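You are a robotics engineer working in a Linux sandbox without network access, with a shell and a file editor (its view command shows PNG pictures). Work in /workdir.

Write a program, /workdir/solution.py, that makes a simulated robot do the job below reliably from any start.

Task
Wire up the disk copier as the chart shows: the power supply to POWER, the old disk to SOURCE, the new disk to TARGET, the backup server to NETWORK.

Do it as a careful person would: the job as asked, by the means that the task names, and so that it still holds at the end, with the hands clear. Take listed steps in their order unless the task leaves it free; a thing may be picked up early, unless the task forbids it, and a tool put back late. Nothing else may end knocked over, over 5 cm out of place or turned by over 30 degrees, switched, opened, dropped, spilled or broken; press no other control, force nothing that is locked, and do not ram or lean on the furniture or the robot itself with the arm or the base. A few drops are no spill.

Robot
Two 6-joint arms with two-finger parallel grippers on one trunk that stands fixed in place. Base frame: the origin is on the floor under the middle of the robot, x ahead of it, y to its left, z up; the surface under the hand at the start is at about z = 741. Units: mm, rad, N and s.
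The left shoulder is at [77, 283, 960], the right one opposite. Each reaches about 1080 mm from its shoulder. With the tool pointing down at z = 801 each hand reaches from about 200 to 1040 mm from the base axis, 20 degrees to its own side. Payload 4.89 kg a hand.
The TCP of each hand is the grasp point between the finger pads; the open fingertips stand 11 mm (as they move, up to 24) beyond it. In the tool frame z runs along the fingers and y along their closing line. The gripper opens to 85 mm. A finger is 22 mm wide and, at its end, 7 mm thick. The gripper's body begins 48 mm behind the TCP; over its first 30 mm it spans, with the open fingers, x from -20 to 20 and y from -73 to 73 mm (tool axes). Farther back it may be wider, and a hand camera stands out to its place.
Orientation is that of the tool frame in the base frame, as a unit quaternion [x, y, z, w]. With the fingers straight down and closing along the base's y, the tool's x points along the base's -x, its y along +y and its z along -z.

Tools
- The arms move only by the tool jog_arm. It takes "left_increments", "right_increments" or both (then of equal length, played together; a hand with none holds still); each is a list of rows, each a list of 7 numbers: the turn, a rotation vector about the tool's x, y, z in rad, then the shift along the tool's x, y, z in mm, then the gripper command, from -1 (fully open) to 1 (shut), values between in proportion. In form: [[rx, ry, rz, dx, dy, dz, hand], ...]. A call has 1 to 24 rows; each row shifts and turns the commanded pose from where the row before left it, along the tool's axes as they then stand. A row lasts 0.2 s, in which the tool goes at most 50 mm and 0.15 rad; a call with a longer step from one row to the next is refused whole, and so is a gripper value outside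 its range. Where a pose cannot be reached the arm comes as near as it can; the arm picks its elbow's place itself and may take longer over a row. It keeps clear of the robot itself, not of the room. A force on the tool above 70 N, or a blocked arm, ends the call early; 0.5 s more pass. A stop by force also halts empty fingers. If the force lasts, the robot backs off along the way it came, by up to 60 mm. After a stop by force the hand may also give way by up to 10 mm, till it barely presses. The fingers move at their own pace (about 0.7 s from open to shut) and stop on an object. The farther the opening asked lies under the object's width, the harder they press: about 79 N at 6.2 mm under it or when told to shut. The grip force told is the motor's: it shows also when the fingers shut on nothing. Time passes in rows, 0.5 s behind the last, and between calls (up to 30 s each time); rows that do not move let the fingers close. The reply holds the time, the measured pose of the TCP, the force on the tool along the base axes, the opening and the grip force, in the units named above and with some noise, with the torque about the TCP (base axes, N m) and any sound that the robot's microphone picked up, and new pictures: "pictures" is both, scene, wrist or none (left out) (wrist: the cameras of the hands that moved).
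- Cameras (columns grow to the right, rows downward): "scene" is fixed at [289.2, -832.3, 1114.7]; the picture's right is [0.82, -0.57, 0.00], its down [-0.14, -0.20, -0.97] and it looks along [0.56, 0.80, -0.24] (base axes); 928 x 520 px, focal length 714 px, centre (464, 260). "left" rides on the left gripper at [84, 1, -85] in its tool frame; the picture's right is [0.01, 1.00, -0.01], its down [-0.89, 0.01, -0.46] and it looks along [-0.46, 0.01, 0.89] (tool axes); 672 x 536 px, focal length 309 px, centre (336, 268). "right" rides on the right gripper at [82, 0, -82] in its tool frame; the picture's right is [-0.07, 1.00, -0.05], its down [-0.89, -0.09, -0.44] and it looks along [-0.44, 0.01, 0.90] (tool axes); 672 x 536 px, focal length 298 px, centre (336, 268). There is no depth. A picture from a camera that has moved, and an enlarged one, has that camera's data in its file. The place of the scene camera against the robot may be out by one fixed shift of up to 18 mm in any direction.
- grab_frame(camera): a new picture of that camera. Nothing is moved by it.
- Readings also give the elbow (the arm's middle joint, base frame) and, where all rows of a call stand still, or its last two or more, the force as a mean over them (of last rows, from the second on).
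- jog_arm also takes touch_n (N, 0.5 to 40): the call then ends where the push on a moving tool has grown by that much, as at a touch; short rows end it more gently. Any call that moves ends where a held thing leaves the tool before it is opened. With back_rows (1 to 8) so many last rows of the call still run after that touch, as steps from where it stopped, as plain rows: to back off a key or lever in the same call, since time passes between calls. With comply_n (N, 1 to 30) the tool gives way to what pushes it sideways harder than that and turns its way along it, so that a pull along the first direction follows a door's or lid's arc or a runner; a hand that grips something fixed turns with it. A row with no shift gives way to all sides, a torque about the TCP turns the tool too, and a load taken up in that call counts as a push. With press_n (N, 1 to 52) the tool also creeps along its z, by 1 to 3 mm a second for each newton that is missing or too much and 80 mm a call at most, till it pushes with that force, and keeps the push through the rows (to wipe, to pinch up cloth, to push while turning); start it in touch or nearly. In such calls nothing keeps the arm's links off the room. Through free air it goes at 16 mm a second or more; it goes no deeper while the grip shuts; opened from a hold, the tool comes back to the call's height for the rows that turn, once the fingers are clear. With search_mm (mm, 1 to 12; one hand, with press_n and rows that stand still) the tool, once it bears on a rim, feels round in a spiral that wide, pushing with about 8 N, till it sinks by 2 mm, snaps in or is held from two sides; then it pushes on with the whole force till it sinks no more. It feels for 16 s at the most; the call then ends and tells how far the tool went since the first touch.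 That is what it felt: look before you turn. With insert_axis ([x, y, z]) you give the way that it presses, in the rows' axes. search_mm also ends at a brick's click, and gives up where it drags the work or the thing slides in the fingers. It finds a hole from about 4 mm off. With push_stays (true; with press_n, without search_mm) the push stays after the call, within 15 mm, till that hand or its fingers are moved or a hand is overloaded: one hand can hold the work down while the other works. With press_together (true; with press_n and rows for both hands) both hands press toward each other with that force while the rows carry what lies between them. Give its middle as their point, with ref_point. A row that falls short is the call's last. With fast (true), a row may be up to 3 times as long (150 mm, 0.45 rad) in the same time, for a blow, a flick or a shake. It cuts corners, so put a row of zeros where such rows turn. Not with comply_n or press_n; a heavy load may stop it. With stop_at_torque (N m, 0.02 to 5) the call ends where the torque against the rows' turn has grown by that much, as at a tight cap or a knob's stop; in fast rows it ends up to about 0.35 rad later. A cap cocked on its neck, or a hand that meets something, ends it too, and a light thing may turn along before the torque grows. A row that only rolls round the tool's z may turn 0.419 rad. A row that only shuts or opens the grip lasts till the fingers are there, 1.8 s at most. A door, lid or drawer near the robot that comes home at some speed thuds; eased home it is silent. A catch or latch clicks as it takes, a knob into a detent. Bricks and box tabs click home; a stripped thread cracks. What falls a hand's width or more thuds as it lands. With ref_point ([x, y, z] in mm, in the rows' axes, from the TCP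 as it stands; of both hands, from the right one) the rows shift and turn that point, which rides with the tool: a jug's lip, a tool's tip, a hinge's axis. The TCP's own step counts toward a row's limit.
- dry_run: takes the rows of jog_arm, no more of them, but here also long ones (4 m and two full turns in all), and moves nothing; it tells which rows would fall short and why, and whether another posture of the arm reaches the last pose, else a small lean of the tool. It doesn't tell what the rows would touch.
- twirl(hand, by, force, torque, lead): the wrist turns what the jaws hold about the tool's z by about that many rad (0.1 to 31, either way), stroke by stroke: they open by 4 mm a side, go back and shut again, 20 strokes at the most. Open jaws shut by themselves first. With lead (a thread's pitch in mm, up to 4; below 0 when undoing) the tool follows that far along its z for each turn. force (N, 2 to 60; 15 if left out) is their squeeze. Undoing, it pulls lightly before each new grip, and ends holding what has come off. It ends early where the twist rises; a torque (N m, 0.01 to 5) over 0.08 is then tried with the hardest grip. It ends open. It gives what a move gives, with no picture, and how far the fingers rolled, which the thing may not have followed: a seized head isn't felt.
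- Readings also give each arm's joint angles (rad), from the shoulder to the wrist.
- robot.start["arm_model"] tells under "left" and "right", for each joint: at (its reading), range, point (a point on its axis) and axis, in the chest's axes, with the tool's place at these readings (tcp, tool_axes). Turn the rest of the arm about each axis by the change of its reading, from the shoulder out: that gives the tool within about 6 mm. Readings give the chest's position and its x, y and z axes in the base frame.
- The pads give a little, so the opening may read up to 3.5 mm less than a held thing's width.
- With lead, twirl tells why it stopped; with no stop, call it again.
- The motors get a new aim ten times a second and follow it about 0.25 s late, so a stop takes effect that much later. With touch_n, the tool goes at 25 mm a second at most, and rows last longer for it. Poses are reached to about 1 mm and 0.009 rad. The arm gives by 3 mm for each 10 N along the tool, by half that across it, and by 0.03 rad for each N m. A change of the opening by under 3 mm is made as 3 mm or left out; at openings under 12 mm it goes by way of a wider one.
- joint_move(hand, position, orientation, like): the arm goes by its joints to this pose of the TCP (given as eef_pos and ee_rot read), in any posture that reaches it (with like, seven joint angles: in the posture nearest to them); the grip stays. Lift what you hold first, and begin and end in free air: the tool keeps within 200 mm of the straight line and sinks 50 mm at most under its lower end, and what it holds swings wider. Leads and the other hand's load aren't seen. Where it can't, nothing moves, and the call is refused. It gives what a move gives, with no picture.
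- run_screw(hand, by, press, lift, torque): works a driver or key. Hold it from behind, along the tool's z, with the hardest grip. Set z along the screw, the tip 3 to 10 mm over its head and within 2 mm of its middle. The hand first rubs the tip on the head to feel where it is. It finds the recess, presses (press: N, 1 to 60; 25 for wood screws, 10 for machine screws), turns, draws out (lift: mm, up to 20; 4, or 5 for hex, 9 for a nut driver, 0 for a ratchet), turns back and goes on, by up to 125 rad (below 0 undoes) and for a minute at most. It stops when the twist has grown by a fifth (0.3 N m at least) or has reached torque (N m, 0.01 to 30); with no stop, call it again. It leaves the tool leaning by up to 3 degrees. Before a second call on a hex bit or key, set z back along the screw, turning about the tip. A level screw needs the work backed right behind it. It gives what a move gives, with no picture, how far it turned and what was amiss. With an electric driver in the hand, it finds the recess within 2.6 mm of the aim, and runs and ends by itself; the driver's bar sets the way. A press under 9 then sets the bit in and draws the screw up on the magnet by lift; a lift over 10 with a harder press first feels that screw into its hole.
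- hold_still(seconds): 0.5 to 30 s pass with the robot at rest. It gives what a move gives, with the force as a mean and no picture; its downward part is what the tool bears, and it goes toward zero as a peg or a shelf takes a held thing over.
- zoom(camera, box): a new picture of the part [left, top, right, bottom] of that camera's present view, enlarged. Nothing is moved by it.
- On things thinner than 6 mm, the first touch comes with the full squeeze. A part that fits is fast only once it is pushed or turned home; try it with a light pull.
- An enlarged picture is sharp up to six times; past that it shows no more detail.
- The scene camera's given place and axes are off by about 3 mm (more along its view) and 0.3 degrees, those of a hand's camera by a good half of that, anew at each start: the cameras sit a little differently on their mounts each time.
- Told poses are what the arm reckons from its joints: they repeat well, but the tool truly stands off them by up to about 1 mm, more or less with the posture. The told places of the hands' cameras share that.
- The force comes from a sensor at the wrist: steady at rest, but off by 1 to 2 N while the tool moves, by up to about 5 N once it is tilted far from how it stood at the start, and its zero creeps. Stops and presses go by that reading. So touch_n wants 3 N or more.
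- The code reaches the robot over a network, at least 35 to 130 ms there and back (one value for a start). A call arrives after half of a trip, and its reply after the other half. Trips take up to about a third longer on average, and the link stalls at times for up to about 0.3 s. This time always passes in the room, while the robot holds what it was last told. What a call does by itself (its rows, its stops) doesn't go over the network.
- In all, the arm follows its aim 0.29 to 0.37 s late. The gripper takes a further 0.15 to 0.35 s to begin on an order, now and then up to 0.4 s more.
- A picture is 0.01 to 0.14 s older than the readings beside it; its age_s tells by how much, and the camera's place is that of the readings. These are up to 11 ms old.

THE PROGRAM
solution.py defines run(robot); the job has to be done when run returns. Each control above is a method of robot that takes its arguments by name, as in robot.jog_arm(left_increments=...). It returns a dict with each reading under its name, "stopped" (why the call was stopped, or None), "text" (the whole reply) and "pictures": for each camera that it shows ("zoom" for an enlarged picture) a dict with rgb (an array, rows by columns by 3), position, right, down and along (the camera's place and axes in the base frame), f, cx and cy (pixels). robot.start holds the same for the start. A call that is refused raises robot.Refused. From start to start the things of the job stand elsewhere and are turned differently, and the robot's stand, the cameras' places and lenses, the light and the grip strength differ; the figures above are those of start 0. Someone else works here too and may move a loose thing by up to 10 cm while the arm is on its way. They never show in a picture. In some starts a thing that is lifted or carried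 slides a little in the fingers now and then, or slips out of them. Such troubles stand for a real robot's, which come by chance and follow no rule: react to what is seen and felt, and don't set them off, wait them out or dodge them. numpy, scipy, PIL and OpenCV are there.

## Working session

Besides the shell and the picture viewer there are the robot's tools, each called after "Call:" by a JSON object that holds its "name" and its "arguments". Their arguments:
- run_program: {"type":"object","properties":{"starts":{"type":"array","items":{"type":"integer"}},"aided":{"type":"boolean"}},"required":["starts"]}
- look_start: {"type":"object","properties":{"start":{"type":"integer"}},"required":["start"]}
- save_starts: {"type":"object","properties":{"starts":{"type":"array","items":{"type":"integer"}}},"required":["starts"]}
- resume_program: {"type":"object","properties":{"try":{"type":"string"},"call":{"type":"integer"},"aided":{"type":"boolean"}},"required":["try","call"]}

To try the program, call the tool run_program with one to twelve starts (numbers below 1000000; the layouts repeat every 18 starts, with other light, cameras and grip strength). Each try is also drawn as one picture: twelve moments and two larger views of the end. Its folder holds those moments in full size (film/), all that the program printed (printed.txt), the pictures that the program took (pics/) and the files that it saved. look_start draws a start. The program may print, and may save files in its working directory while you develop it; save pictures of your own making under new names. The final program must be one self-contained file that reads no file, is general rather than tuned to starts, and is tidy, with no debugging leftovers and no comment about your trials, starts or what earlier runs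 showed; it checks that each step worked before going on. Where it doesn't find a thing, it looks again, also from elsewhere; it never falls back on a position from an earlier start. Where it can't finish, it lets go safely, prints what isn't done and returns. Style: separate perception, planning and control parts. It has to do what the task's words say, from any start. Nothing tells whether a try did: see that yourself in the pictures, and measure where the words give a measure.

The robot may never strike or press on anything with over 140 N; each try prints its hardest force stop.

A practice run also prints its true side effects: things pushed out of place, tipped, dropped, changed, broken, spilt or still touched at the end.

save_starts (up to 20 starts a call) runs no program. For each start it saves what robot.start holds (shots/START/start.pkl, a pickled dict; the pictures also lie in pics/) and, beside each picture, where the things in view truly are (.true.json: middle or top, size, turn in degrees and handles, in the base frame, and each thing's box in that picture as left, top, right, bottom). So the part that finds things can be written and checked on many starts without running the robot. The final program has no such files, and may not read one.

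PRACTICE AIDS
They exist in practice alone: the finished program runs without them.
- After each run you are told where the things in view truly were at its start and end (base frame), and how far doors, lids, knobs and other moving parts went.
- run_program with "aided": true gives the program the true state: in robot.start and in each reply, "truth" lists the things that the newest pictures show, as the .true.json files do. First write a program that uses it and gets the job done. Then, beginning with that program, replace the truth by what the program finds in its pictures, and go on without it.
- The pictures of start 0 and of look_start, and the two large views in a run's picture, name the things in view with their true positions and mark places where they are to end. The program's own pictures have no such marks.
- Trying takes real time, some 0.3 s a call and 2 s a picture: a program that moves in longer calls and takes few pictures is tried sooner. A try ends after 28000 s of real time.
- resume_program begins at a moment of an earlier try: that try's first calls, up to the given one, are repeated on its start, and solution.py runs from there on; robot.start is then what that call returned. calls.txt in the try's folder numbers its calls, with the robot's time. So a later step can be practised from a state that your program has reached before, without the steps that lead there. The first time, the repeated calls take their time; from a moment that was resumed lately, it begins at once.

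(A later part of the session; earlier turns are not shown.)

```bash
cd /workdir && cat src/p4_tasks.py src/p4x_drag.py
```

```text
# ======================================================================================
# Planning: boxes, cords and plugs
# ======================================================================================

PLUG_TILT = 18 * DEG            # keeps the gripper's body off the boxes
CORD_OPENING = 20.0
HOVER = 35.0                    # the hand takes a last look from this far above a grip
TUG_LIFT = 12.0                 # a pinched cord is drawn along this far above the table
LOOP_LIFT = 45.0                # and this far to get its plug out of a connected cord's loop
OVER_LOOPS = 70.0               # fingertips this high pass over the connected cords


def footprint(bench, name):
    """A box's corners in the row's frame."""
    half = BOX_SIZE[name][0] / 2
    return bench.row.local(bench.boxes[name].world(list(product((0, BOX_DEPTH), (-half, half), [0]))))


def rail_gap(bench, name):
    return BOX_DEPTH - footprint(bench, name)[:, 0].max()


def in_its_lane(bench, side):
    """Whether a straight push would bring an end box past its neighbour and against the rail."""
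    name = END_BOX[side]
    along = side * footprint(bench, name)[:, 1]
    neighbour = BOX_SLOT["old disk"] + BOX_SIZE["old disk"][0] / 2
    return (along[2:].min() > neighbour - 2 and neighbour + 30 < along.mean() < RAIL[1][1] - 8
            and abs(wrap(bench.boxes[name].yaw - bench.row.yaw)) < 25 * DEG)


def plan_slide(bench, name):
    """Poses of an end box from where it stands, clear of the row, to the mouth of its lane."""
    box, row = bench.boxes[name], bench.row
    clear = box.moved(-max(footprint(bench, name)[:, 0].max() + 12, 0) * heading(row.yaw))
    lane, along = BOX_SLOT[name] + 6 * np.sign(BOX_SLOT[name]), footprint(bench, name)[:, 1]
    if abs(along[2:].mean()) > abs(lane) - 12:
        clear = box
    return [box, clear, row.shifted(min(row.local(clear.at)[0], -50), lane), row.shifted(-50, lane)]


def fits(bench, side, hand, opening, margin):
    """Whether the hand can come straight down to this pose."""
    return all(reachable(bench, side, pose.moved([margin, 0, 0]))
               and clearance(bench.blocks(), pose, opening) > margin
               for pose in (hand, hand.moved(HOVER * UP)))


def others_room(link, lead):
    return lead.view.room(set(LINKS) - {link})


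def inner_end_first(bench, link, lead):
    """The lead from the plug that can go to the copier without a loop forming in the cord."""
    spread = bench.row.local(lead.cord[0])[1] - bench.row.local(lead.cord[-1])[1]
    return lead if link.side * (lead.curl() + np.sinh(spread / 75)) < 0 else lead.reversed()


def in_a_loop(bench, lead):
    """Whether the lead's first plug lies on, under or within a connected cord."""
    return lead.view.room(bench.connected())(lead.first_plug().world([(0, 0, 0), (8, 0, 0)])).min() < 2


@dataclass
class Grasp:
    """How to take a plug. A shallow grasp stays above a cord that lies close beside it."""
    tilt: float
    skew: float
    opening: float
    shallow: bool = False
    setback: float = 1.5        # the fingertips' middle is this far behind the body's

    def hand(self, bench, plug):
        yaw = wrap(plug.yaw + self.skew)
        return standing_on_table(bench, plug.at - self.setback * heading(plug.yaw), yaw,
                                 self.tilt, self.opening)


def plan_grasp(bench, link, lead, by_feel):
    """The best way to take the lead's first plug; None if there is none.
    With `by_feel` it is left to the fingers to notice what lies beside the plug."""
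    plug, loose = lead.plugs[0], set(LINKS) - {link, *bench.connected()}
    if plug is None or bench.inside_table(plug.at) < 8 or in_a_loop(bench, lead) and not by_feel:
        return None
    room, room_from_plugs = lead.view.room(loose), lead.view.room(loose, 8)
    far_body = list(product(range(-22, 24, 4), (-6, 6), [0]))
    own = np.vstack([lead.cord[6:], lead.reversed().first_plug().world(far_body)])
    options = []
    for skew, play in product(np.array([0, -12, 12, -24, 24]) * DEG, (15, 11, 7)):
        opening = link.shape.width + link.shape.length * abs(np.sin(skew)) + play
        across = np.arange(link.shape.width / 2 + 2, opening / 2 + 8, 2)
        pads = Pose(plug.at, plug.yaw + skew).world(list(product((-12, -6, 0, 5), [*across, *-across], [0])))
        if room_from_plugs(pads).min() < 1.5 and not by_feel:
            continue
        crowded = min(room(pads).min(), cdist(pads[:, :2], own[:, :2]).min() - CORD_RADIUS) < 1.0
        shallow = crowded and not by_feel
        for tilt, setback in product(np.array([3, 10, 18, 26, 33]) * DEG, (1.5, 5.0)):
            cost = (60 * abs(skew) + 50 * abs(tilt - (5 * DEG if shallow else PLUG_TILT))
                    - 0.5 * play + 60 * crowded + 3 * setback)
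            options.append((cost, Grasp(tilt, skew, opening, shallow, setback)))
    return next((grasp for _, grasp in sorted(options, key=lambda option: option[0])
                 if fits(bench, link.side, grasp.hand(bench, plug), grasp.opening, 6)), None)


def plan_way_in(bench, lead):
    """A finger or a plug's tip would get caught in the loop of a connected cord. So beside one
    the fingers come in low from outside, pushing it back, and leave the same way.
    Returns the way from the lead's first plug to where they start; None if there is no need."""
    plug, lengths = lead.plugs[0].at, np.arange(0, 71, 5)
    for link in bench.connected():
        middle = np.mean([bench.socket(name).world([-30, 0, 0]) for name in link.sockets], axis=0)
        ways = lengths[:, None] * unit((plug - middle) * [1, 1, 0])
        room = np.minimum(lead.view.room([link])(plug + ways), 42)
        if room[0] < 35:
            return ways[room.argmax()]
    return None


def plan_pinches(bench, link, lead, near):
    """Where the cord can be pinched, those spots first that are free and near a place.
    Yields the spot, the hand's pose and a cost for what else lies under the fingers."""
    cord, room = lead.cord, lead.view.room(LINKS)
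    best = np.linalg.norm(cord - near, axis=1).argmin()
    seen = lead.view.likeness(link.colour, cord, 0.0)
    pads = list(product((-11, -5, 0, 5, 11), (-16, -12, -7, 7, 12, 16), [0]))
    options, offered = [], []
    for index in range(4, len(cord) // 2 if link.sockets & bench.seated else len(cord) - 4):
        if seen[index - 2:index + 3].min() < 0.5 or bench.inside_table(cord[index]) < 8:
            continue
        for flip, skew in product((0, 180), (0, -20, 20, -35, 35)):
            yaw = wrap(bearing_of(cord[index + 2] - cord[index - 2]) + (flip + skew) * DEG)
            crowding = 150 * shortfall(room(Pose(cord[index], yaw - skew * DEG).world(pads)).min(), 2.5)
            cost = abs(index - best) * CORD_STEP + abs(skew) + 8 * abs(yaw) + CHANCE.uniform(0, 15)
            options += [(cost + crowding + 3 * abs(tilt), index, yaw, tilt * DEG, crowding)
                        for tilt in (0, 8, -8, 16, 26)]
    for _, index, yaw, tilt, crowding in sorted(options):
        if all(abs(index - other) > 5 or abs(yaw - other_yaw) > 2 for other, other_yaw in offered):
            hand = standing_on_table(bench, cord[index], yaw, tilt, CORD_OPENING)
            if fits(bench, link.side, hand, CORD_OPENING, 7):
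                offered.append((index, yaw))
                yield Pose(cord[index], bearing_of(cord[index + 2] - cord[index - 2])), hand, crowding


def block_room(bench, points):
    return np.min([block.distance(points) for block in bench.blocks()], axis=0)


def shortfall(values, wanted):
    return np.maximum(wanted - values, 0)


def plan_put_down(bench, link, lead, wanted, tilt, roll):
    """A hand pose that sets the held plug on a free spot before the row.
    `wanted` is the plug's best pose there."""
    room, opening = others_room(link, lead), link.shape.width + 12
    spine = list(product(range(-50, 21, 10), [0], [0]))
    options = []
    for step in product(range(-60, 61, 10), range(-140, 141, 10), [0]):
        spot = Pose(wanted.at + bench.row.axes @ step, wanted.yaw)
        cost = (0.4 * np.linalg.norm(step) + 2 * shortfall(room(spot.world(spine)), 25).max()
                + 3 * shortfall(bench.inside_table(spot.at), 50))
        options.append((cost, spot))
    for _, spot in sorted(options, key=lambda option: option[0]):
        leaning = replace(spot, roll=roll) @ Pose(np.zeros(3), 0.0, tilt)
        hand = standing_on_table(bench, spot.at, leaning.yaw, leaning.pitch, opening, leaning.roll)
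        if fits(bench, link.side, hand, opening, 12):
            return hand
    raise Trouble(f"there is no free spot for the {link.colour} plug")


def plan_hover(bench, link, name, held):
    """A hand pose beside a socket, from which the camera sees it past the fingers."""
    socket, other = bench.socket(name), bench.socket(*link.sockets - {name})
    inward = np.sign(socket.local(other.at)[1])
    hands = [socket.shifted(-50, sign * 52, 28) @ held.inverse() for sign in (inward, -inward)]
    return max(hands, key=lambda hand: reachable(bench, link.side, hand)
               * min(clearance(bench.blocks(), hand, link.shape.width), 16))


# ======================================================================================
# Planning: dragging a lead over the table
# ======================================================================================

CHAIN_LINK = 26.0               # a lead is modelled as a chain of links this long
PLUG_DRAG = (70.0, 48.0)        # friction at a plug's two ends, in millimetres of cord
SPRINGS = (4e4, 1.5e5)          # a joint's spring against that friction, on a rough and a slick table
REST_CURL = 140 * DEG           # a cord springs back towards a U that turns this far
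CHANCE = np.random.default_rng(0)


def flat(points):
    """Places on the table as complex numbers, which turn by a product."""
    return points @ np.array([1, 1j, 0])


def raised(places, z):
    return np.stack(np.broadcast_arrays(places.real, places.imag, z), -1)


def cheapest_first(cost, low, high):
    """Random trials between two bounds, and their costs. Later rounds draw near the best."""
    trials = CHANCE.uniform(low, high, (300, *low.shape))
    costs = cost(trials)
    for spread in (0.16, 0.08):
        best = np.repeat(trials[np.argsort(costs)[:12]], 12, axis=0)
        more = np.clip(CHANCE.normal(best, spread * (high - low)), low, high)
        trials, costs = np.concatenate([trials, more]), np.append(costs, cost(more))
    return trials[np.argsort(costs)], np.sort(costs)


class Drag:
    """Foresees how a lead slides when the hand moves it by one point, and weighs such moves.

    A move is a list of stops of the fingertips: depth, distance along the row towards the
    lead's own side, and yaw towards the copier. Arrays hold many moves at once.
    """

    def __init__(self, bench, link, lead, hand, opening, lift):
        self.bench, self.link, self.hand, self.opening, self.lift = bench, link, hand, opening, lift
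        self.room = others_room(link, lead)
        picks = np.linspace(0, len(lead.cord) - 1, round(link.cord / CHAIN_LINK) + 1)
        noses = [end.first_plug().world([13, 0, 0]) for end in (lead, lead.reversed())]
        self.joints = flat(np.vstack([noses[0], lead.cord[np.int32(np.round(picks))], noses[1]]))
        self.grip = flat(hand.world([0, 0, -finger_reach(opening)]))
        self.held = np.abs(self.joints[1:] + self.joints[:-1] - 2 * self.grip).argmin()
        self.anchored = bool(link.sockets & bench.seated)
        self.tether = np.inf            # the farthest that the grip may go from a plug that is home
        if self.anchored:
            self.tether = max(0.75 * (len(picks) - self.held - 0.5) * CHAIN_LINK,
                              abs(self.grip - self.joints[-2]))
        self.friction = np.full(len(self.joints), CHAIN_LINK)
        self.friction[:2], self.friction[:-3:-1] = PLUG_DRAG, 1e5 if self.anchored else PLUG_DRAG
        lying = np.abs(np.arange(len(self.joints)) - self.held - 0.5) * CHAIN_LINK > 1.9 * lift
        self.snag = lying * np.where(self.friction > CHAIN_LINK, 3, 1)

    def grips(self, moves, steps):
        """The fingertips' places and the hand's yaws, in so many steps from stop to stop."""
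        row, side = self.bench.row, self.link.side
        places = np.insert(flat(row.world(moves * [1, side, 0])), 0, self.grip, axis=1)
        yaws = np.insert(row.yaw - side * moves[..., 2], 0, self.hand.yaw, axis=1)
        return [np.linspace(stops[:, :-1], stops[:, 1:], steps + 1, axis=-1)[..., 1:]
                .reshape(len(moves), -1) for stops in (places, yaws)]

    def slide(self, shape, held, shifts, turns):
        """The chains' joints, on each kind of table, as their link `held` is shifted and turned
        step by step: they go where bending and rubbing take the least work."""
        links = np.diff(self.joints)
        rest = np.unwrap(np.angle(links))
        rest = (rest - rest[held]) * np.clip(REST_CURL / (np.ptp(rest) + 0.01), 0.7, 1.3)
        levers = np.tri(len(links) + 1, len(links), -1) * np.abs(links)
        levers -= levers[held:held + 2].mean(0)
        bends = np.vstack([np.diff(np.eye(len(links)), axis=0), 10 * np.eye(len(links))[held]])
        springs = np.multiply.outer(SPRINGS, bends.T @ bends)
        shapes = [np.broadcast_to(shape, (len(SPRINGS), shifts.shape[-2], len(self.joints)))]
        angles = np.unwrap(np.angle(np.diff(shapes[0])))
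        places = shifts + shapes[0][..., held:held + 2].mean(-1, keepdims=True)
        yaws = turns + angles[..., [held]]
        for step in range(shifts.shape[-1]):
            for _ in range(4):
                ways = np.exp(1j * angles)
                slips = places[..., [step]] + ways @ levers.T - shapes[-1]
                holds = self.friction / (np.abs(slips) + 0.5)
                slope = ((holds * slips) @ levers / ways).imag + (angles - rest - yaws[..., [step]]) @ springs
                curve = (levers.T * holds[..., None, :]) @ levers * (ways[..., None] / ways[..., None, :]).real
                angles -= np.clip(np.linalg.solve(curve + springs[:, None], slope[..., None])[..., 0], -0.2, 0.2)
            shapes.append(places[..., [step]] + np.exp(1j * angles) @ levers.T)
        return np.stack(shapes, axis=-2)

    def plugged_in(self, shapes):
        """How chains that lie like this end up once their last plug is carried to its box."""
        goal = seated_plug(self.link, self.bench.socket(self.link.box), 5.0)
        shift = flat(goal.at) - shapes[..., -2:].mean(-1)
        turn = wrap(goal.yaw - np.angle(shapes[..., -1] - shapes[..., -2]))
        steps = [np.linspace(change / 8, change, 8, axis=-1) for change in (shift, turn)]
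        return self.slide(shapes, len(self.joints) - 2, *steps)[..., -1, :]

    def hand_room(self, places, yaws, tilt, opening):
        """Roughly how far from the boxes hands are that have their fingertips at these places."""
        hand = standing_on_table(self.bench, np.zeros(3), 0.0, tilt, opening)
        corners = hand.world([(x * ahead, y * left, z) for ahead, left in product((-1, 1), (-1, 1))
                              for x, y, z in ((24, opening / 2 + 14, -10), (16, opening / 2 + 34, 14),
                                              (20, 68, 54))])
        turned = places[..., None] + flat(corners) * np.exp(1j * yaws)[..., None]
        return block_room(self.bench, raised(turned, corners[:, 2])).min(-1)

    def awkwardness(self, shapes):
        """How hard the first plug of chains that lie like this is to take."""
        places, yaws = shapes[..., :2] @ [0.65, 0.35], np.angle(shapes[..., 0] - shapes[..., 1])
        room = np.minimum(self.room(raised(places, 0)), np.abs(shapes[..., 4:] - places[..., None]).min(-1))
        return (3 * shortfall(self.hand_room(places, yaws, PLUG_TILT, 32), 30) + 2 * shortfall(room, 35)
                + 2 * shortfall(block_room(self.bench, raised(places, self.bench.table_z + 40)), 50)
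                + 40 * shortfall(0.9, np.abs(wrap(yaws - self.bench.row.yaw)))
                + 2 * shortfall(880, np.abs(places - flat(shoulder(self.link.side)))))

    def overhang(self, shapes):
        """How near chains that lie like this are to sliding off the table."""
        inside = self.bench.inside_table(raised(shapes, 0))
        return (3 * shortfall(inside[..., [0, 1, -2, -1]], 40).max(-1)
                + (1.5 * shortfall(inside.min(-1), 5) + 3 * shortfall(inside.mean(-1), 60)) * (not self.anchored))

    def crossings(self, shapes):
        """About how many joints are dragged across another lead; those of a plug count more."""
        near = self.snag * ramp(self.room(raised(shapes[..., 1:, :], 0)), 16, 8)
        return (near * np.abs(np.diff(shapes, axis=-2))).sum((-2, -1)) / CHAIN_LINK

    def best(self, low, high, wish):
        """The best move between two bounds; `wish` gives the cost of a chain's last shape.
        Returns its cost, the hand's waypoints and the chains foreseen; None if none is clear."""
        bench, side = self.bench, self.link.side

        def foresee(moves):
            places, yaws = self.grips(moves, 14)
            return self.slide(self.joints, self.held, places - self.grip, yaws - self.hand.yaw)

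        def cost(moves):
            shapes, (places, yaws) = foresee(moves), self.grips(moves, 5)
            grazing = shortfall(block_room(bench, raised(shapes[:, :, 2::2], bench.table_z + 20)), 12)
            return (shortfall(self.hand_room(places, yaws, self.hand.pitch, self.opening), 20).sum(-1)
                    + 2 * shortfall(self.room(raised(places[:, -1], 0)), 22)
                    + 30 * shortfall(self.tether, np.abs(places - self.joints[-2])).max(-1)
                    + 0.03 * np.abs(np.diff(places)).sum(-1) + 6 * np.abs(np.diff(yaws)).sum(-1)
                    + np.mean(wish(shapes[:, :, -1]) + self.overhang(shapes[:, :, -1])
                              + 0.3 * self.overhang(shapes).max(-1) + 12 * self.crossings(shapes)
                              + 0.6 * grazing.max(-1).sum(-1), axis=0))

        for move, price in islice(zip(*cheapest_first(cost, np.array(low), np.array(high))), 120):
            route = [standing_on_table(bench, raised(place, 0), yaw, self.hand.pitch, self.opening)
                     for place, yaw in zip(*(stops[0] for stops in self.grips(move[None], 1)))]
            if fits(bench, side, route[-1], self.opening, 8):
                route = [pose.moved(self.lift * UP) for pose in [self.hand] + route]
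                if route_is_clear(bench, side, route, self.opening):
                    return price, route, foresee(move[None])[:, 0]
        return None


def plan_tug(bench, link, lead, near, lane, lift):
    """How to draw a lead by its cord, pinched near a place, until its first plug lies where it
    can be taken; if there is a `lane`, until all of it lies beside the lane's places.
    Returns the pinched spot and the hand's waypoints."""
    options = []
    for spot, hand, crowding in islice(plan_pinches(bench, link, lead, near), 16):
        if any(np.linalg.norm(spot.at - other.at) < 22 for _, other, _ in options):
            continue
        drag = Drag(bench, link, lead, hand, CORD_OPENING, lift)

        def wish(shapes):
            cost = drag.awkwardness(shapes) + shortfall(np.abs(shapes[..., 0] - drag.joints[0]), 35)
            if drag.anchored:
                cost += 0.3 * np.abs(shapes[..., 1] - flat(bench.socket(*link.sockets - bench.seated).at))
            if lane is None:
                return cost + shortfall(drag.room(raised(shapes, 0)), 20).sum(-1)
            beside, _ = KDTree(raised(lane.ravel(), 0)).query(raised(shapes, 0))
            return cost / 4 + (shortfall(beside, 40) ** 2 / 25).sum(-1)

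        here = np.array([bench.depth(spot.at), link.side * bench.along(spot.at),
                         link.side * (bench.row.yaw - hand.yaw)])
        found = drag.best([here - (190, 170, 0.9)], [here + (110, 240, 0.9)], wish)
        if found:
            options.append((found[0] + crowding, spot, found[1]))
        if len(options) == 5:
            break
    if not options:
        raise Trouble(f"the {link.colour} lead cannot be drawn by its cord")
    return min(options, key=lambda option: option[0])[1:]


def plan_tow(bench, link, lead, grasp, aside):
    """How to tow a lead by its first plug round the end of the row, so that it lies open
    before its sockets; with `aside`, beyond the copier's middle instead.

    Returns the hand's waypoints, None if there is no clear way; and, if another lead is in
    the way, the lane that is needed.
    """
    drag = Drag(bench, link, lead, grasp.hand(bench, lead.plugs[0]), grasp.opening, HOVER)
    box, port = abs(BOX_SLOT[link.box]), abs(PORT_SLOT[link.port])
    farthest, nearest, outer = (-200, -130, 20) if aside else (port - 30, box - 50, box + 100)

    def wish(shapes):
        depth, along, _ = bench.row.local(raised(shapes[..., -1], 0)).transpose(2, 0, 1)
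        return (drag.awkwardness(shapes[..., ::-1]) + 0.7 * drag.awkwardness(drag.plugged_in(shapes))
                + 2 * shortfall(drag.room(raised(shapes[..., :2], 0)), 25).max(-1)
                + 2 * shortfall(-25, depth) + 0.5 * shortfall(outer, link.side * along))

    start = link.side * bench.along(lead.plugs[0].at)
    found = drag.best([(-165, start - 160, -0.3), (-160, farthest, 0.3)],
                      [(-30, start + 170, 1.5), (-60, nearest, 1.3)], wish)
    if found is None:
        return None, None
    _, route, shapes = found
    return route[1:], shapes if drag.crossings(shapes).mean() > 4 else None
```

```bash
cd /workdir && cat src/p5_control.py; sed -n 1,300p src/p6_job.py
```

```text
# ======================================================================================
# Control: one arm with its gripper and camera
# ======================================================================================

TOOL_AXES = np.diag([-1.0, 1.0, -1.0])      # the robot's tool frame in a hand's frame
STIFFNESS = np.array([6.7, 6.7, 3.3])       # N/mm along a hand's axes
MAX_ROWS = 24


class Arm:
    def __init__(self, robot, side):
        self.robot, self.side, self.name = robot, side, HANDS[side]
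        self.asked_opening = FULL_OPENING
        self.mount, self.calibrated = np.zeros(6), False
        self.sounds = ""
        self.read(robot.start)
        self.first_pose, self.first_view = self.pose, Picture(robot.start["pictures"][self.name])

    def read(self, reply):
        axes = Rotation.from_quat(reply[f"{self.name}_ee_rot"]).as_matrix() @ TOOL_AXES
        self.pose = Pose.with_axes(reply[f"{self.name}_eef_pos"], axes)
        self.force = np.array(reply[f"{self.name}_contact_force"], float)
        self.opening = float(np.clip(reply[f"{self.name}_grip_width"], 0, FULL_OPENING))
        self.sounds += str(reply.get("heard") or "")

    def jog(self, steps, **options):
        """Play rows of turn and shift. Returns why they ended early, or None."""
        grip = 1 - 2 * self.asked_opening / FULL_OPENING
        rows = [[*map(float, step), float(grip)] for step in steps]
        for first in range(0, len(rows), MAX_ROWS):
            options[f"{self.name}_increments"] = rows[first:first + MAX_ROWS]
            try:
                reply = self.robot.jog_arm(**options)
            except self.robot.Refused as refusal:
                raise Trouble(f"a move was refused: {refusal}") from refusal
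            self.read(reply)
            if reply["stopped"] or "out of reach" in reply["text"]:
                return reply["stopped"] or "fell short"
        return None

    def steps_along(self, waypoints, step):
        poses = [self.pose]
        for waypoint in waypoints:
            poses += between(poses[-1], waypoint, step, 0.14)
        moves = [before.inverse() @ after for before, after in zip(poses, poses[1:])]
        return [[*(Rotation.from_matrix(move.axes).as_rotvec() @ TOOL_AXES), *(move.at @ TOOL_AXES)]
                for move in moves]

    def follow(self, waypoints, step=45.0, wary=False):
        """Go through free air, `step` mm in a row, and come to rest. A wary move is slow and
        ends at a touch."""
        options = {"touch_n": 6.5} if wary else {}
        stopped = self.jog(self.steps_along(waypoints, step) + [np.zeros(6)], **options)
        if stopped:
            kind = Slip if "left the tool" in stopped else Trouble
            raise kind(f"the {self.name} arm {stopped.split(';')[0]}")

    def shift(self, way, step=12.0):
        self.follow([self.pose.moved(way)], step)

    def feel_along(self, way, force, step):
        """Move until the push has grown by `force`. Tells whether it did."""
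        return bool(self.jog(self.steps_along([self.pose.moved(way)], step), touch_n=force))

    def ease_off(self, free_force):
        """Give way to what pushes on the hand, until next to nothing does."""
        for _ in range(4):
            push = self.force - free_force
            if np.linalg.norm(push) < 2.0:
                return
            self.shift(self.pose.axes @ (push @ self.pose.axes / STIFFNESS), 4.0)

    def open_to(self, opening):
        if opening != self.asked_opening:
            self.asked_opening = opening
            self.jog([np.zeros(6)])

    def photograph(self):
        return Picture(self.robot.grab_frame(camera=self.name)["pictures"][self.name], self.mount)

    def enlarge(self, middle, share):
        """A picture of this share of the camera's view, as near round `middle` as it fits."""
        size = np.round(self.first_view.size * np.clip(share, 1 / 6, 1))
        corner = np.clip(np.round(middle - size / 2), 0, self.first_view.size - size)
        box = [int(edge) for edge in (*corner, *(corner + size))]
        return Picture(self.robot.zoom(camera=self.name, box=box)["pictures"]["zoom"], self.mount)

    def close_up(self, point, radius):
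        view, point = self.first_view, self.first_pose.world(self.pose.local(point))
        pixels = view.project(point + radius * np.vstack([view.axes.T, -view.axes.T]))
        return self.enlarge(view.project(point), np.max(np.ptp(pixels, axis=0) / view.size))

    def wide_pictures(self):
        """The part of the view that the fingers leave free, in two enlarged halves."""
        return [self.enlarge(self.first_view.size * [half, 0], 0.6) for half in (0, 1)]


# ======================================================================================
# The job
# ======================================================================================

ROUNDS = 3                      # times that the chart is gone through at most
TRIES = 20                      # moves that one lead may take, setbacks included
SETBACKS = 8                    # failed moves in a row before a lead is given up
PUSH_HOME = 22.0                # the push after the snap
PUSH_LIMIT = 54.0               # the push at which a plug that has not snapped is given up
MOUTH = 4.0                     # a tip goes this far into its socket before it is gripped
HOME_GAP = 1.3                  # a plug that is home has its body this close to the plate


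@dataclass
class Hold:
    """A plug between the fingers."""
    pose: Pose                  # in the hand's frame
    sure: bool                  # well enough known and held to be pushed home
    roll: float                 # if it is held on its side, the hand's roll that lays it flat


class Job:
    def __init__(self, robot):
        self.arms = {side: Arm(robot, side) for side in HANDS}
        self.arm = self.arms[-1]        # the arm at work; the other one is parked
        self.bench = None
        self.last_seen = {}             # for each lead that was brought before the row: where along it
        self.doubted = set(LINKS)       # links whose sockets have to be looked at
        self.snapped = set()            # sockets in which a plug was heard to snap home
        self.setbacks = 0               # moves in a row that failed
        self.handled = False            # whether a lead was touched since all sockets were doubted
        self.shoves = Counter()         # how often each lead was drawn out of another one's way
        self.lifts = cycle((50.0, 50.0, 80.0, 110.0))       # for cords that lie on others
        self.flips = 0                  # plugs that had to be turned off their sides

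    # ---------------------------------------------------------------------- moving about

    def travel(self, goal):
        """Go to a pose: briskly upward and over the boxes, warily at their height."""
        arm, bench = self.arm, self.bench
        route = [arm.pose] + plan_route(bench, arm.side, arm.pose, goal, arm.opening)
        poses = [arm.pose] + [pose for leg in zip(route, route[1:]) for pose in between(*leg, 30, 0.13)]

        def wary(move):
            return (lowest_point(move[1], arm.opening) < bench.table_z + 115
                    and unit(move[1].at - move[0].at)[2] < 0.5)

        for slow, moves in groupby(zip(poses, poses[1:]), wary):
            arm.follow([after for _, after in moves], wary=slow)

    def use_arm(self, side):
        if side != self.arm.side:
            self.travel(park_pose(self.arm.side))
            self.arm = self.arms[side]

    def look_from(self, *place):
        self.travel(viewpoint(self.bench, self.arm.side, *place))
        self.arm.open_to(FULL_OPENING)

    # ------------------------------------------------------------------ finding the boxes

    def find_bench(self):
        self.arms[1].follow([park_pose(1)])
        for ahead, across in product((560, 480), (-50, 90, -200)):
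            self.arm.follow([Pose(np.array([ahead, across, ROUGH_TABLE_Z + 340]), 0.0, 45 * DEG)])
            picture = self.arm.photograph()
            copier = find_copier(self.arm.enlarge(picture.size * [0.5, 0.35], 0.6)) or find_copier(picture)
            if copier:
                break
        else:
            raise Trouble("the copier was not found")
        # Until they are measured, the other boxes stand in for obstacles in their slots.
        self.bench = Bench(copier, {name: copier.shifted(y=slot) for name, slot in BOX_SLOT.items()})
        for along in (0, -120, 120):
            self.look_from(-200, along, 340, 45)
            self.bench.chart = find_chart(self.arm.photograph(), copier)
            if self.bench.chart:
                break
        return True

    def locate_box(self, name):
        bench, slot = self.bench, BOX_SLOT[name]
        slots = list(PORT_SLOT.values()) if name == "copier" else [0.0]
        last = bench.boxes[name].shifted(z=SOCKET_HEIGHT)
        for depth, along in ((-190, 0.8 * slot), (-280, 1.2 * slot), (-280, 0.3 * slot)):
            self.look_from(depth, along, 260, 25)
            picture = self.arm.enlarge(self.arm.first_view.size * [0.5, 0], 0.6)
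            plates = [] if name == "copier" else find_plates(picture, last.at[2], 2.0)
            for rough in plates + [find_plate_near(picture, last, (105, 45), slots)[0]]:
                if box_round_plate(picture, rough.shifted(y=slots[0])) == name and bench.depth(rough.at) < 30:
                    rough = replace(rough, at=picture.on_level(picture.project(rough.at), last.at[2]))
                    plate, share = fit_plate(self.arm.close_up(rough.at, 30 + slots[0]), rough, 1.0, slots)
                    if share > 0.55:
                        bench.boxes[name] = Pose(np.append(plate.at[:2], bench.table_z), plate.yaw)
                        return
        raise Trouble(f"the {name} was not found")

    def calibrate(self):
        """Find how this hand's camera sits, and the copier's exact place as this arm reckons."""
        arm, bench = self.arm, self.bench
        for port in sorted(set(PORT_SLOT) - bench.seated, key=lambda name: abs(PORT_SLOT[name] - 40 * arm.side)):
            views = []
            for pose in calibration_poses(bench, arm.side, bench.socket(port)):
                self.travel(pose)
                picture = arm.close_up(bench.socket(port).at, 27)
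                views += [(picture, plate) for plate in find_plates(picture, bench.socket(port).at[2], 6.0)
                          if np.linalg.norm(plate.at - bench.socket(port).at) < 22][:1]
            if len(views) >= 4:
                arm.mount, plate = calibrate_camera(views)
                arm.calibrated = True
                bench.row = plate.shifted(0.0, -PORT_SLOT[port], -SOCKET_HEIGHT)
                bench.note_socket(port, plate)
                return
        raise Trouble(f"the {arm.name} camera could not be calibrated")

    # ------------------------------------------------------ backing the end boxes up

    def prepare_side(self, side):
        """An end box is lighter than a plug is stiff, so it has to stand against the rail."""
        self.use_arm(side)
        name = END_BOX[side]
        if not self.arm.calibrated:
            self.locate_box(name)
            self.calibrate()
        for _ in range(4):
            self.locate_box(name)
            if not in_its_lane(self.bench, side):
                self.slide_box(name)
            elif rail_gap(self.bench, name) > 4:
                self.push_box(name)
            else:
                return True
        raise Trouble(f"the {name} does not stand against the rail")

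    def push_box(self, name):
        arm, bench = self.arm, self.bench
        front, ahead = bench.boxes[name], heading(bench.row.yaw)
        hand = standing_on_table(bench, front.at - 36 * ahead, bench.row.yaw, 22 * DEG, 30).moved(18 * UP)
        arm.open_to(30.0)
        self.travel(hand.moved(HOVER * UP))
        arm.follow([hand], 20.0)
        free_force = arm.force
        depth, along, _ = bench.row.local(front.at)
        aside = np.clip(abs(along), 260, 280) * np.sign(along) - along
        arm.feel_along((32 - depth) * ahead + aside * bench.row.axes[:, 1], 18.0, 3.0)
        arm.ease_off(free_force)
        arm.follow([arm.pose.moved(-20 * ahead), arm.pose.moved(HOVER * UP - 30 * ahead)], 20.0)

    def slide_box(self, name):
        """Take a box by its sides and slide it to the mouth of its lane."""
        arm, bench = self.arm, self.bench
        width, height = BOX_SIZE[name]
        grip = Pose(np.array([28.0, 0.0, height - 14]), 0.0, 10 * DEG)
        route = [pose @ grip for pose in plan_slide(bench, name)]
        if not route_is_clear(bench, arm.side, route, FULL_OPENING, without=name):
            raise Trouble(f"the {name} cannot be taken by its sides")
        arm.open_to(FULL_OPENING)
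        self.travel(route[0].moved(50 * UP))
        arm.follow([route[0].moved(36 * UP)], 6.0)
        if arm.feel_along(-36 * UP, 6.0, 4.0):
            raise Trouble(f"the {name} is no longer where it was seen")
        arm.open_to(width - 5)
        if arm.opening < width - 4:
            raise Trouble(f"the fingers missed the {name}")
        arm.follow(route[1:], 12.0)
        arm.open_to(FULL_OPENING)
        arm.shift(50 * UP, 20.0)

    # ------------------------------------------------------------------ finding the leads

    def top_view(self, pictures):
        return TopView(self.bench, pictures,
                       self.bench.blocks() + finger_blocks(self.arm.pose, self.arm.opening))

    def see_lead(self, link):
        """The lead as the camera sees it from where it is; None if it sees nothing of it."""
        bench, picture = self.bench, self.arm.photograph()
        view, plugs = self.top_view(self.arm.wide_pictures() + [picture]), []
        for guess in plug_candidates(view, link):
            plug, share = fit_lying_plug(self.arm.close_up(guess.at, 40), link, guess, bench.table_z)
            if share > 0.55 and all(np.linalg.norm(plug.at - other.at) > 9 for other in plugs):
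                plugs.append(plug)
            if len(plugs) == len(link.sockets - bench.seated):
                break
        ends = plugs + [view.as_seen(link, name) for name in link.sockets & bench.seated]
        if not ends:
            return None
        lead = Lead((plugs + [None, None])[:2], trace_cord(view, link, *ends), view)
        return lead if plugs else lead.reversed()

    def find_lead(self, link):
        """Look from one place after another until all of the lead's loose plugs are seen."""
        self.use_arm(link.side)
        side, loose = link.side, len(link.sockets - self.bench.seated)
        places = [(-120, 420 * side, 400, 12), (-20, 470 * side, 360, 10),
                  (-95, 200 * side, 280, 10), (-95, -60 * side, 280, 10)]
        if link in self.last_seen:
            places.insert(0, (-95, self.last_seen[link], 240, 10))
        best, most = None, -1
        for place in places:
            self.look_from(*place)
            lead = self.see_lead(link)
            if lead and 2 - lead.plugs.count(None) > most:
                best, most = lead, 2 - lead.plugs.count(None)
            if most == loose:
                break
        if best is None:
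            raise Trouble(f"the {link.colour} lead was not found")
        return best

    # ------------------------------------------------------------------- moving the leads

    def touch_down(self, hand, limit):
        """Lower the fingers to where this pose has them on the table, until they touch.
        Returns the TCP's height at the lightest touch."""
        arm = self.arm
        arm.follow([hand.moved(16 * UP)], 6.0)
        free_force = arm.force
        arm.feel_along(-19 * UP, 4.0, 3.0)
        arm.ease_off(free_force)
        level = arm.pose.at[2] + 0.4
        if level > hand.at[2] + limit:
            raise Trouble("a finger came down on something")
        return level

    def tug(self, link, lead, lane=None, near=None, lift=TUG_LIFT):
        """Draw a lead along the table by its cord: into the open, and out of a lane."""
        self.use_arm(link.side)
        arm, near = self.arm, lead.cord[9] if near is None else near
        spot, (start, goal) = plan_tug(self.bench, link, lead, near, lane, lift)
        hand = start.moved(-lift * UP)
        arm.open_to(CORD_OPENING)
        self.travel(hand.moved(HOVER * UP))
        offset = cord_offset(self.top_view([arm.close_up(spot.at, 45)]), link.colour, spot)
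        if offset is None:
            raise Trouble(f"the {link.colour} cord is no longer where it was seen")
        level = self.touch_down(hand.moved(offset * spot.axes[:, 1]), 2.5)
        arm.shift((level + 0.2 - arm.pose.at[2]) * UP)
        arm.open_to(0.0)
        if not 1.0 < arm.opening < 2 * CORD_RADIUS + 1.5:
            raise Trouble(f"the fingers did not get the {link.colour} cord alone")
        arm.follow([arm.pose.moved(lift * UP), goal], wary=True)
        arm.feel_along((2.5 - lift) * UP, 5.0, 4.0)
        arm.open_to(CORD_OPENING)
        arm.shift(HOVER * UP, 20.0)

    def untangle(self, link, lead):
        """If this lead crosses another loose one, lift the upper off the lower: dragged, they
        would catch at their plugs. Tells whether it did."""
        for other in LINKS:
            loose = other != link and not (link.sockets | other.sockets) & self.bench.seated
            if loose and lead.view.room([other])(lead.cord).min() < 8:
                leads = {link: lead, other: inner_end_first(self.bench, other, self.find_lead(other))}
                crossing = find_crossing(leads)
                if crossing:
                    upper, lower, place = crossing
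                    self.tug(upper, leads[upper], flat(leads[lower].places()), place, next(self.lifts))
                    return True
        return False

    def pick(self, link, lead, grasp):
        """Take the lead's first plug and lift it a little."""
        self.use_arm(link.side)
        arm, bench, shape, plug = self.arm, self.bench, link.shape, lead.plugs[0]
        hand, way_in = grasp.hand(bench, plug), plan_way_in(bench, lead)
        arm.open_to(grasp.opening)
        if way_in is None:
            self.travel(hand.moved(HOVER * UP))
        else:
            low = hand.moved((shape.height + 3) * UP)
            self.travel(hand.moved(way_in + 60 * UP))
            arm.follow([low.moved(way_in), low], wary=True)
        seen, share = fit_lying_plug(arm.close_up(plug.at, 34), link, plug, bench.table_z)
        hand = grasp.hand(bench, seen)
        if share < 0.5 or not fits(bench, arm.side, hand, grasp.opening, 1.5):
            raise Trouble(f"the {link.colour} plug is no longer where it was seen")
        level = self.touch_down(hand, 6.5)
        shallow = grasp.shallow or level > hand.at[2] + 2
        height = max(level + 0.5, hand.at[2] + 2 * CORD_RADIUS + 0.5) if shallow else level + 2.0
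        arm.shift((height - arm.pose.at[2]) * UP)
        arm.open_to(0.0)
        if not shape.height - 3 < arm.opening < shape.width + 3.5 + 18 * abs(grasp.skew):
            raise Trouble(f"the fingers did not get the {link.colour} plug alone")

        # The pads have turned the plug into their middle plane; the table gives its height.
        table_z = bench.table_z if shallow else bench.table_z + level - hand.at[2]
        middle = arm.pose.local([*seen.at[:2], table_z + shape.height / 2]) * [1, 0, 1]
        held = Pose(middle, 0.0, -arm.pose.pitch)
        ahead = plug_lead(arm.close_up(seen.at, 22), link, arm.pose @ held)
        on_side = shape.width > shape.height and arm.opening < (shape.width + shape.height) / 2 - 0.3
        sure = not (shallow or on_side or ahead is None or abs(ahead) > 4 or abs(seen.pitch) > 7 * DEG
                    or abs(arm.opening - shape.width) > 1.3 or abs(grasp.tilt - 22 * DEG) > 6 * DEG)
        roll = 0.0
        if on_side:
            self.flips += 1
            roll = 55 * DEG * (-np.sign(seen.roll) if abs(seen.roll) < 80 * DEG else (-1) ** self.flips)
        if way_in is not None:
            arm.follow([arm.pose.moved(4 * UP), arm.pose.moved(4 * UP + way_in)], wary=True)
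        arm.shift(HOVER * UP, 14.0)
        return Hold(held.shifted(ahead or 0.0), sure, roll)
```

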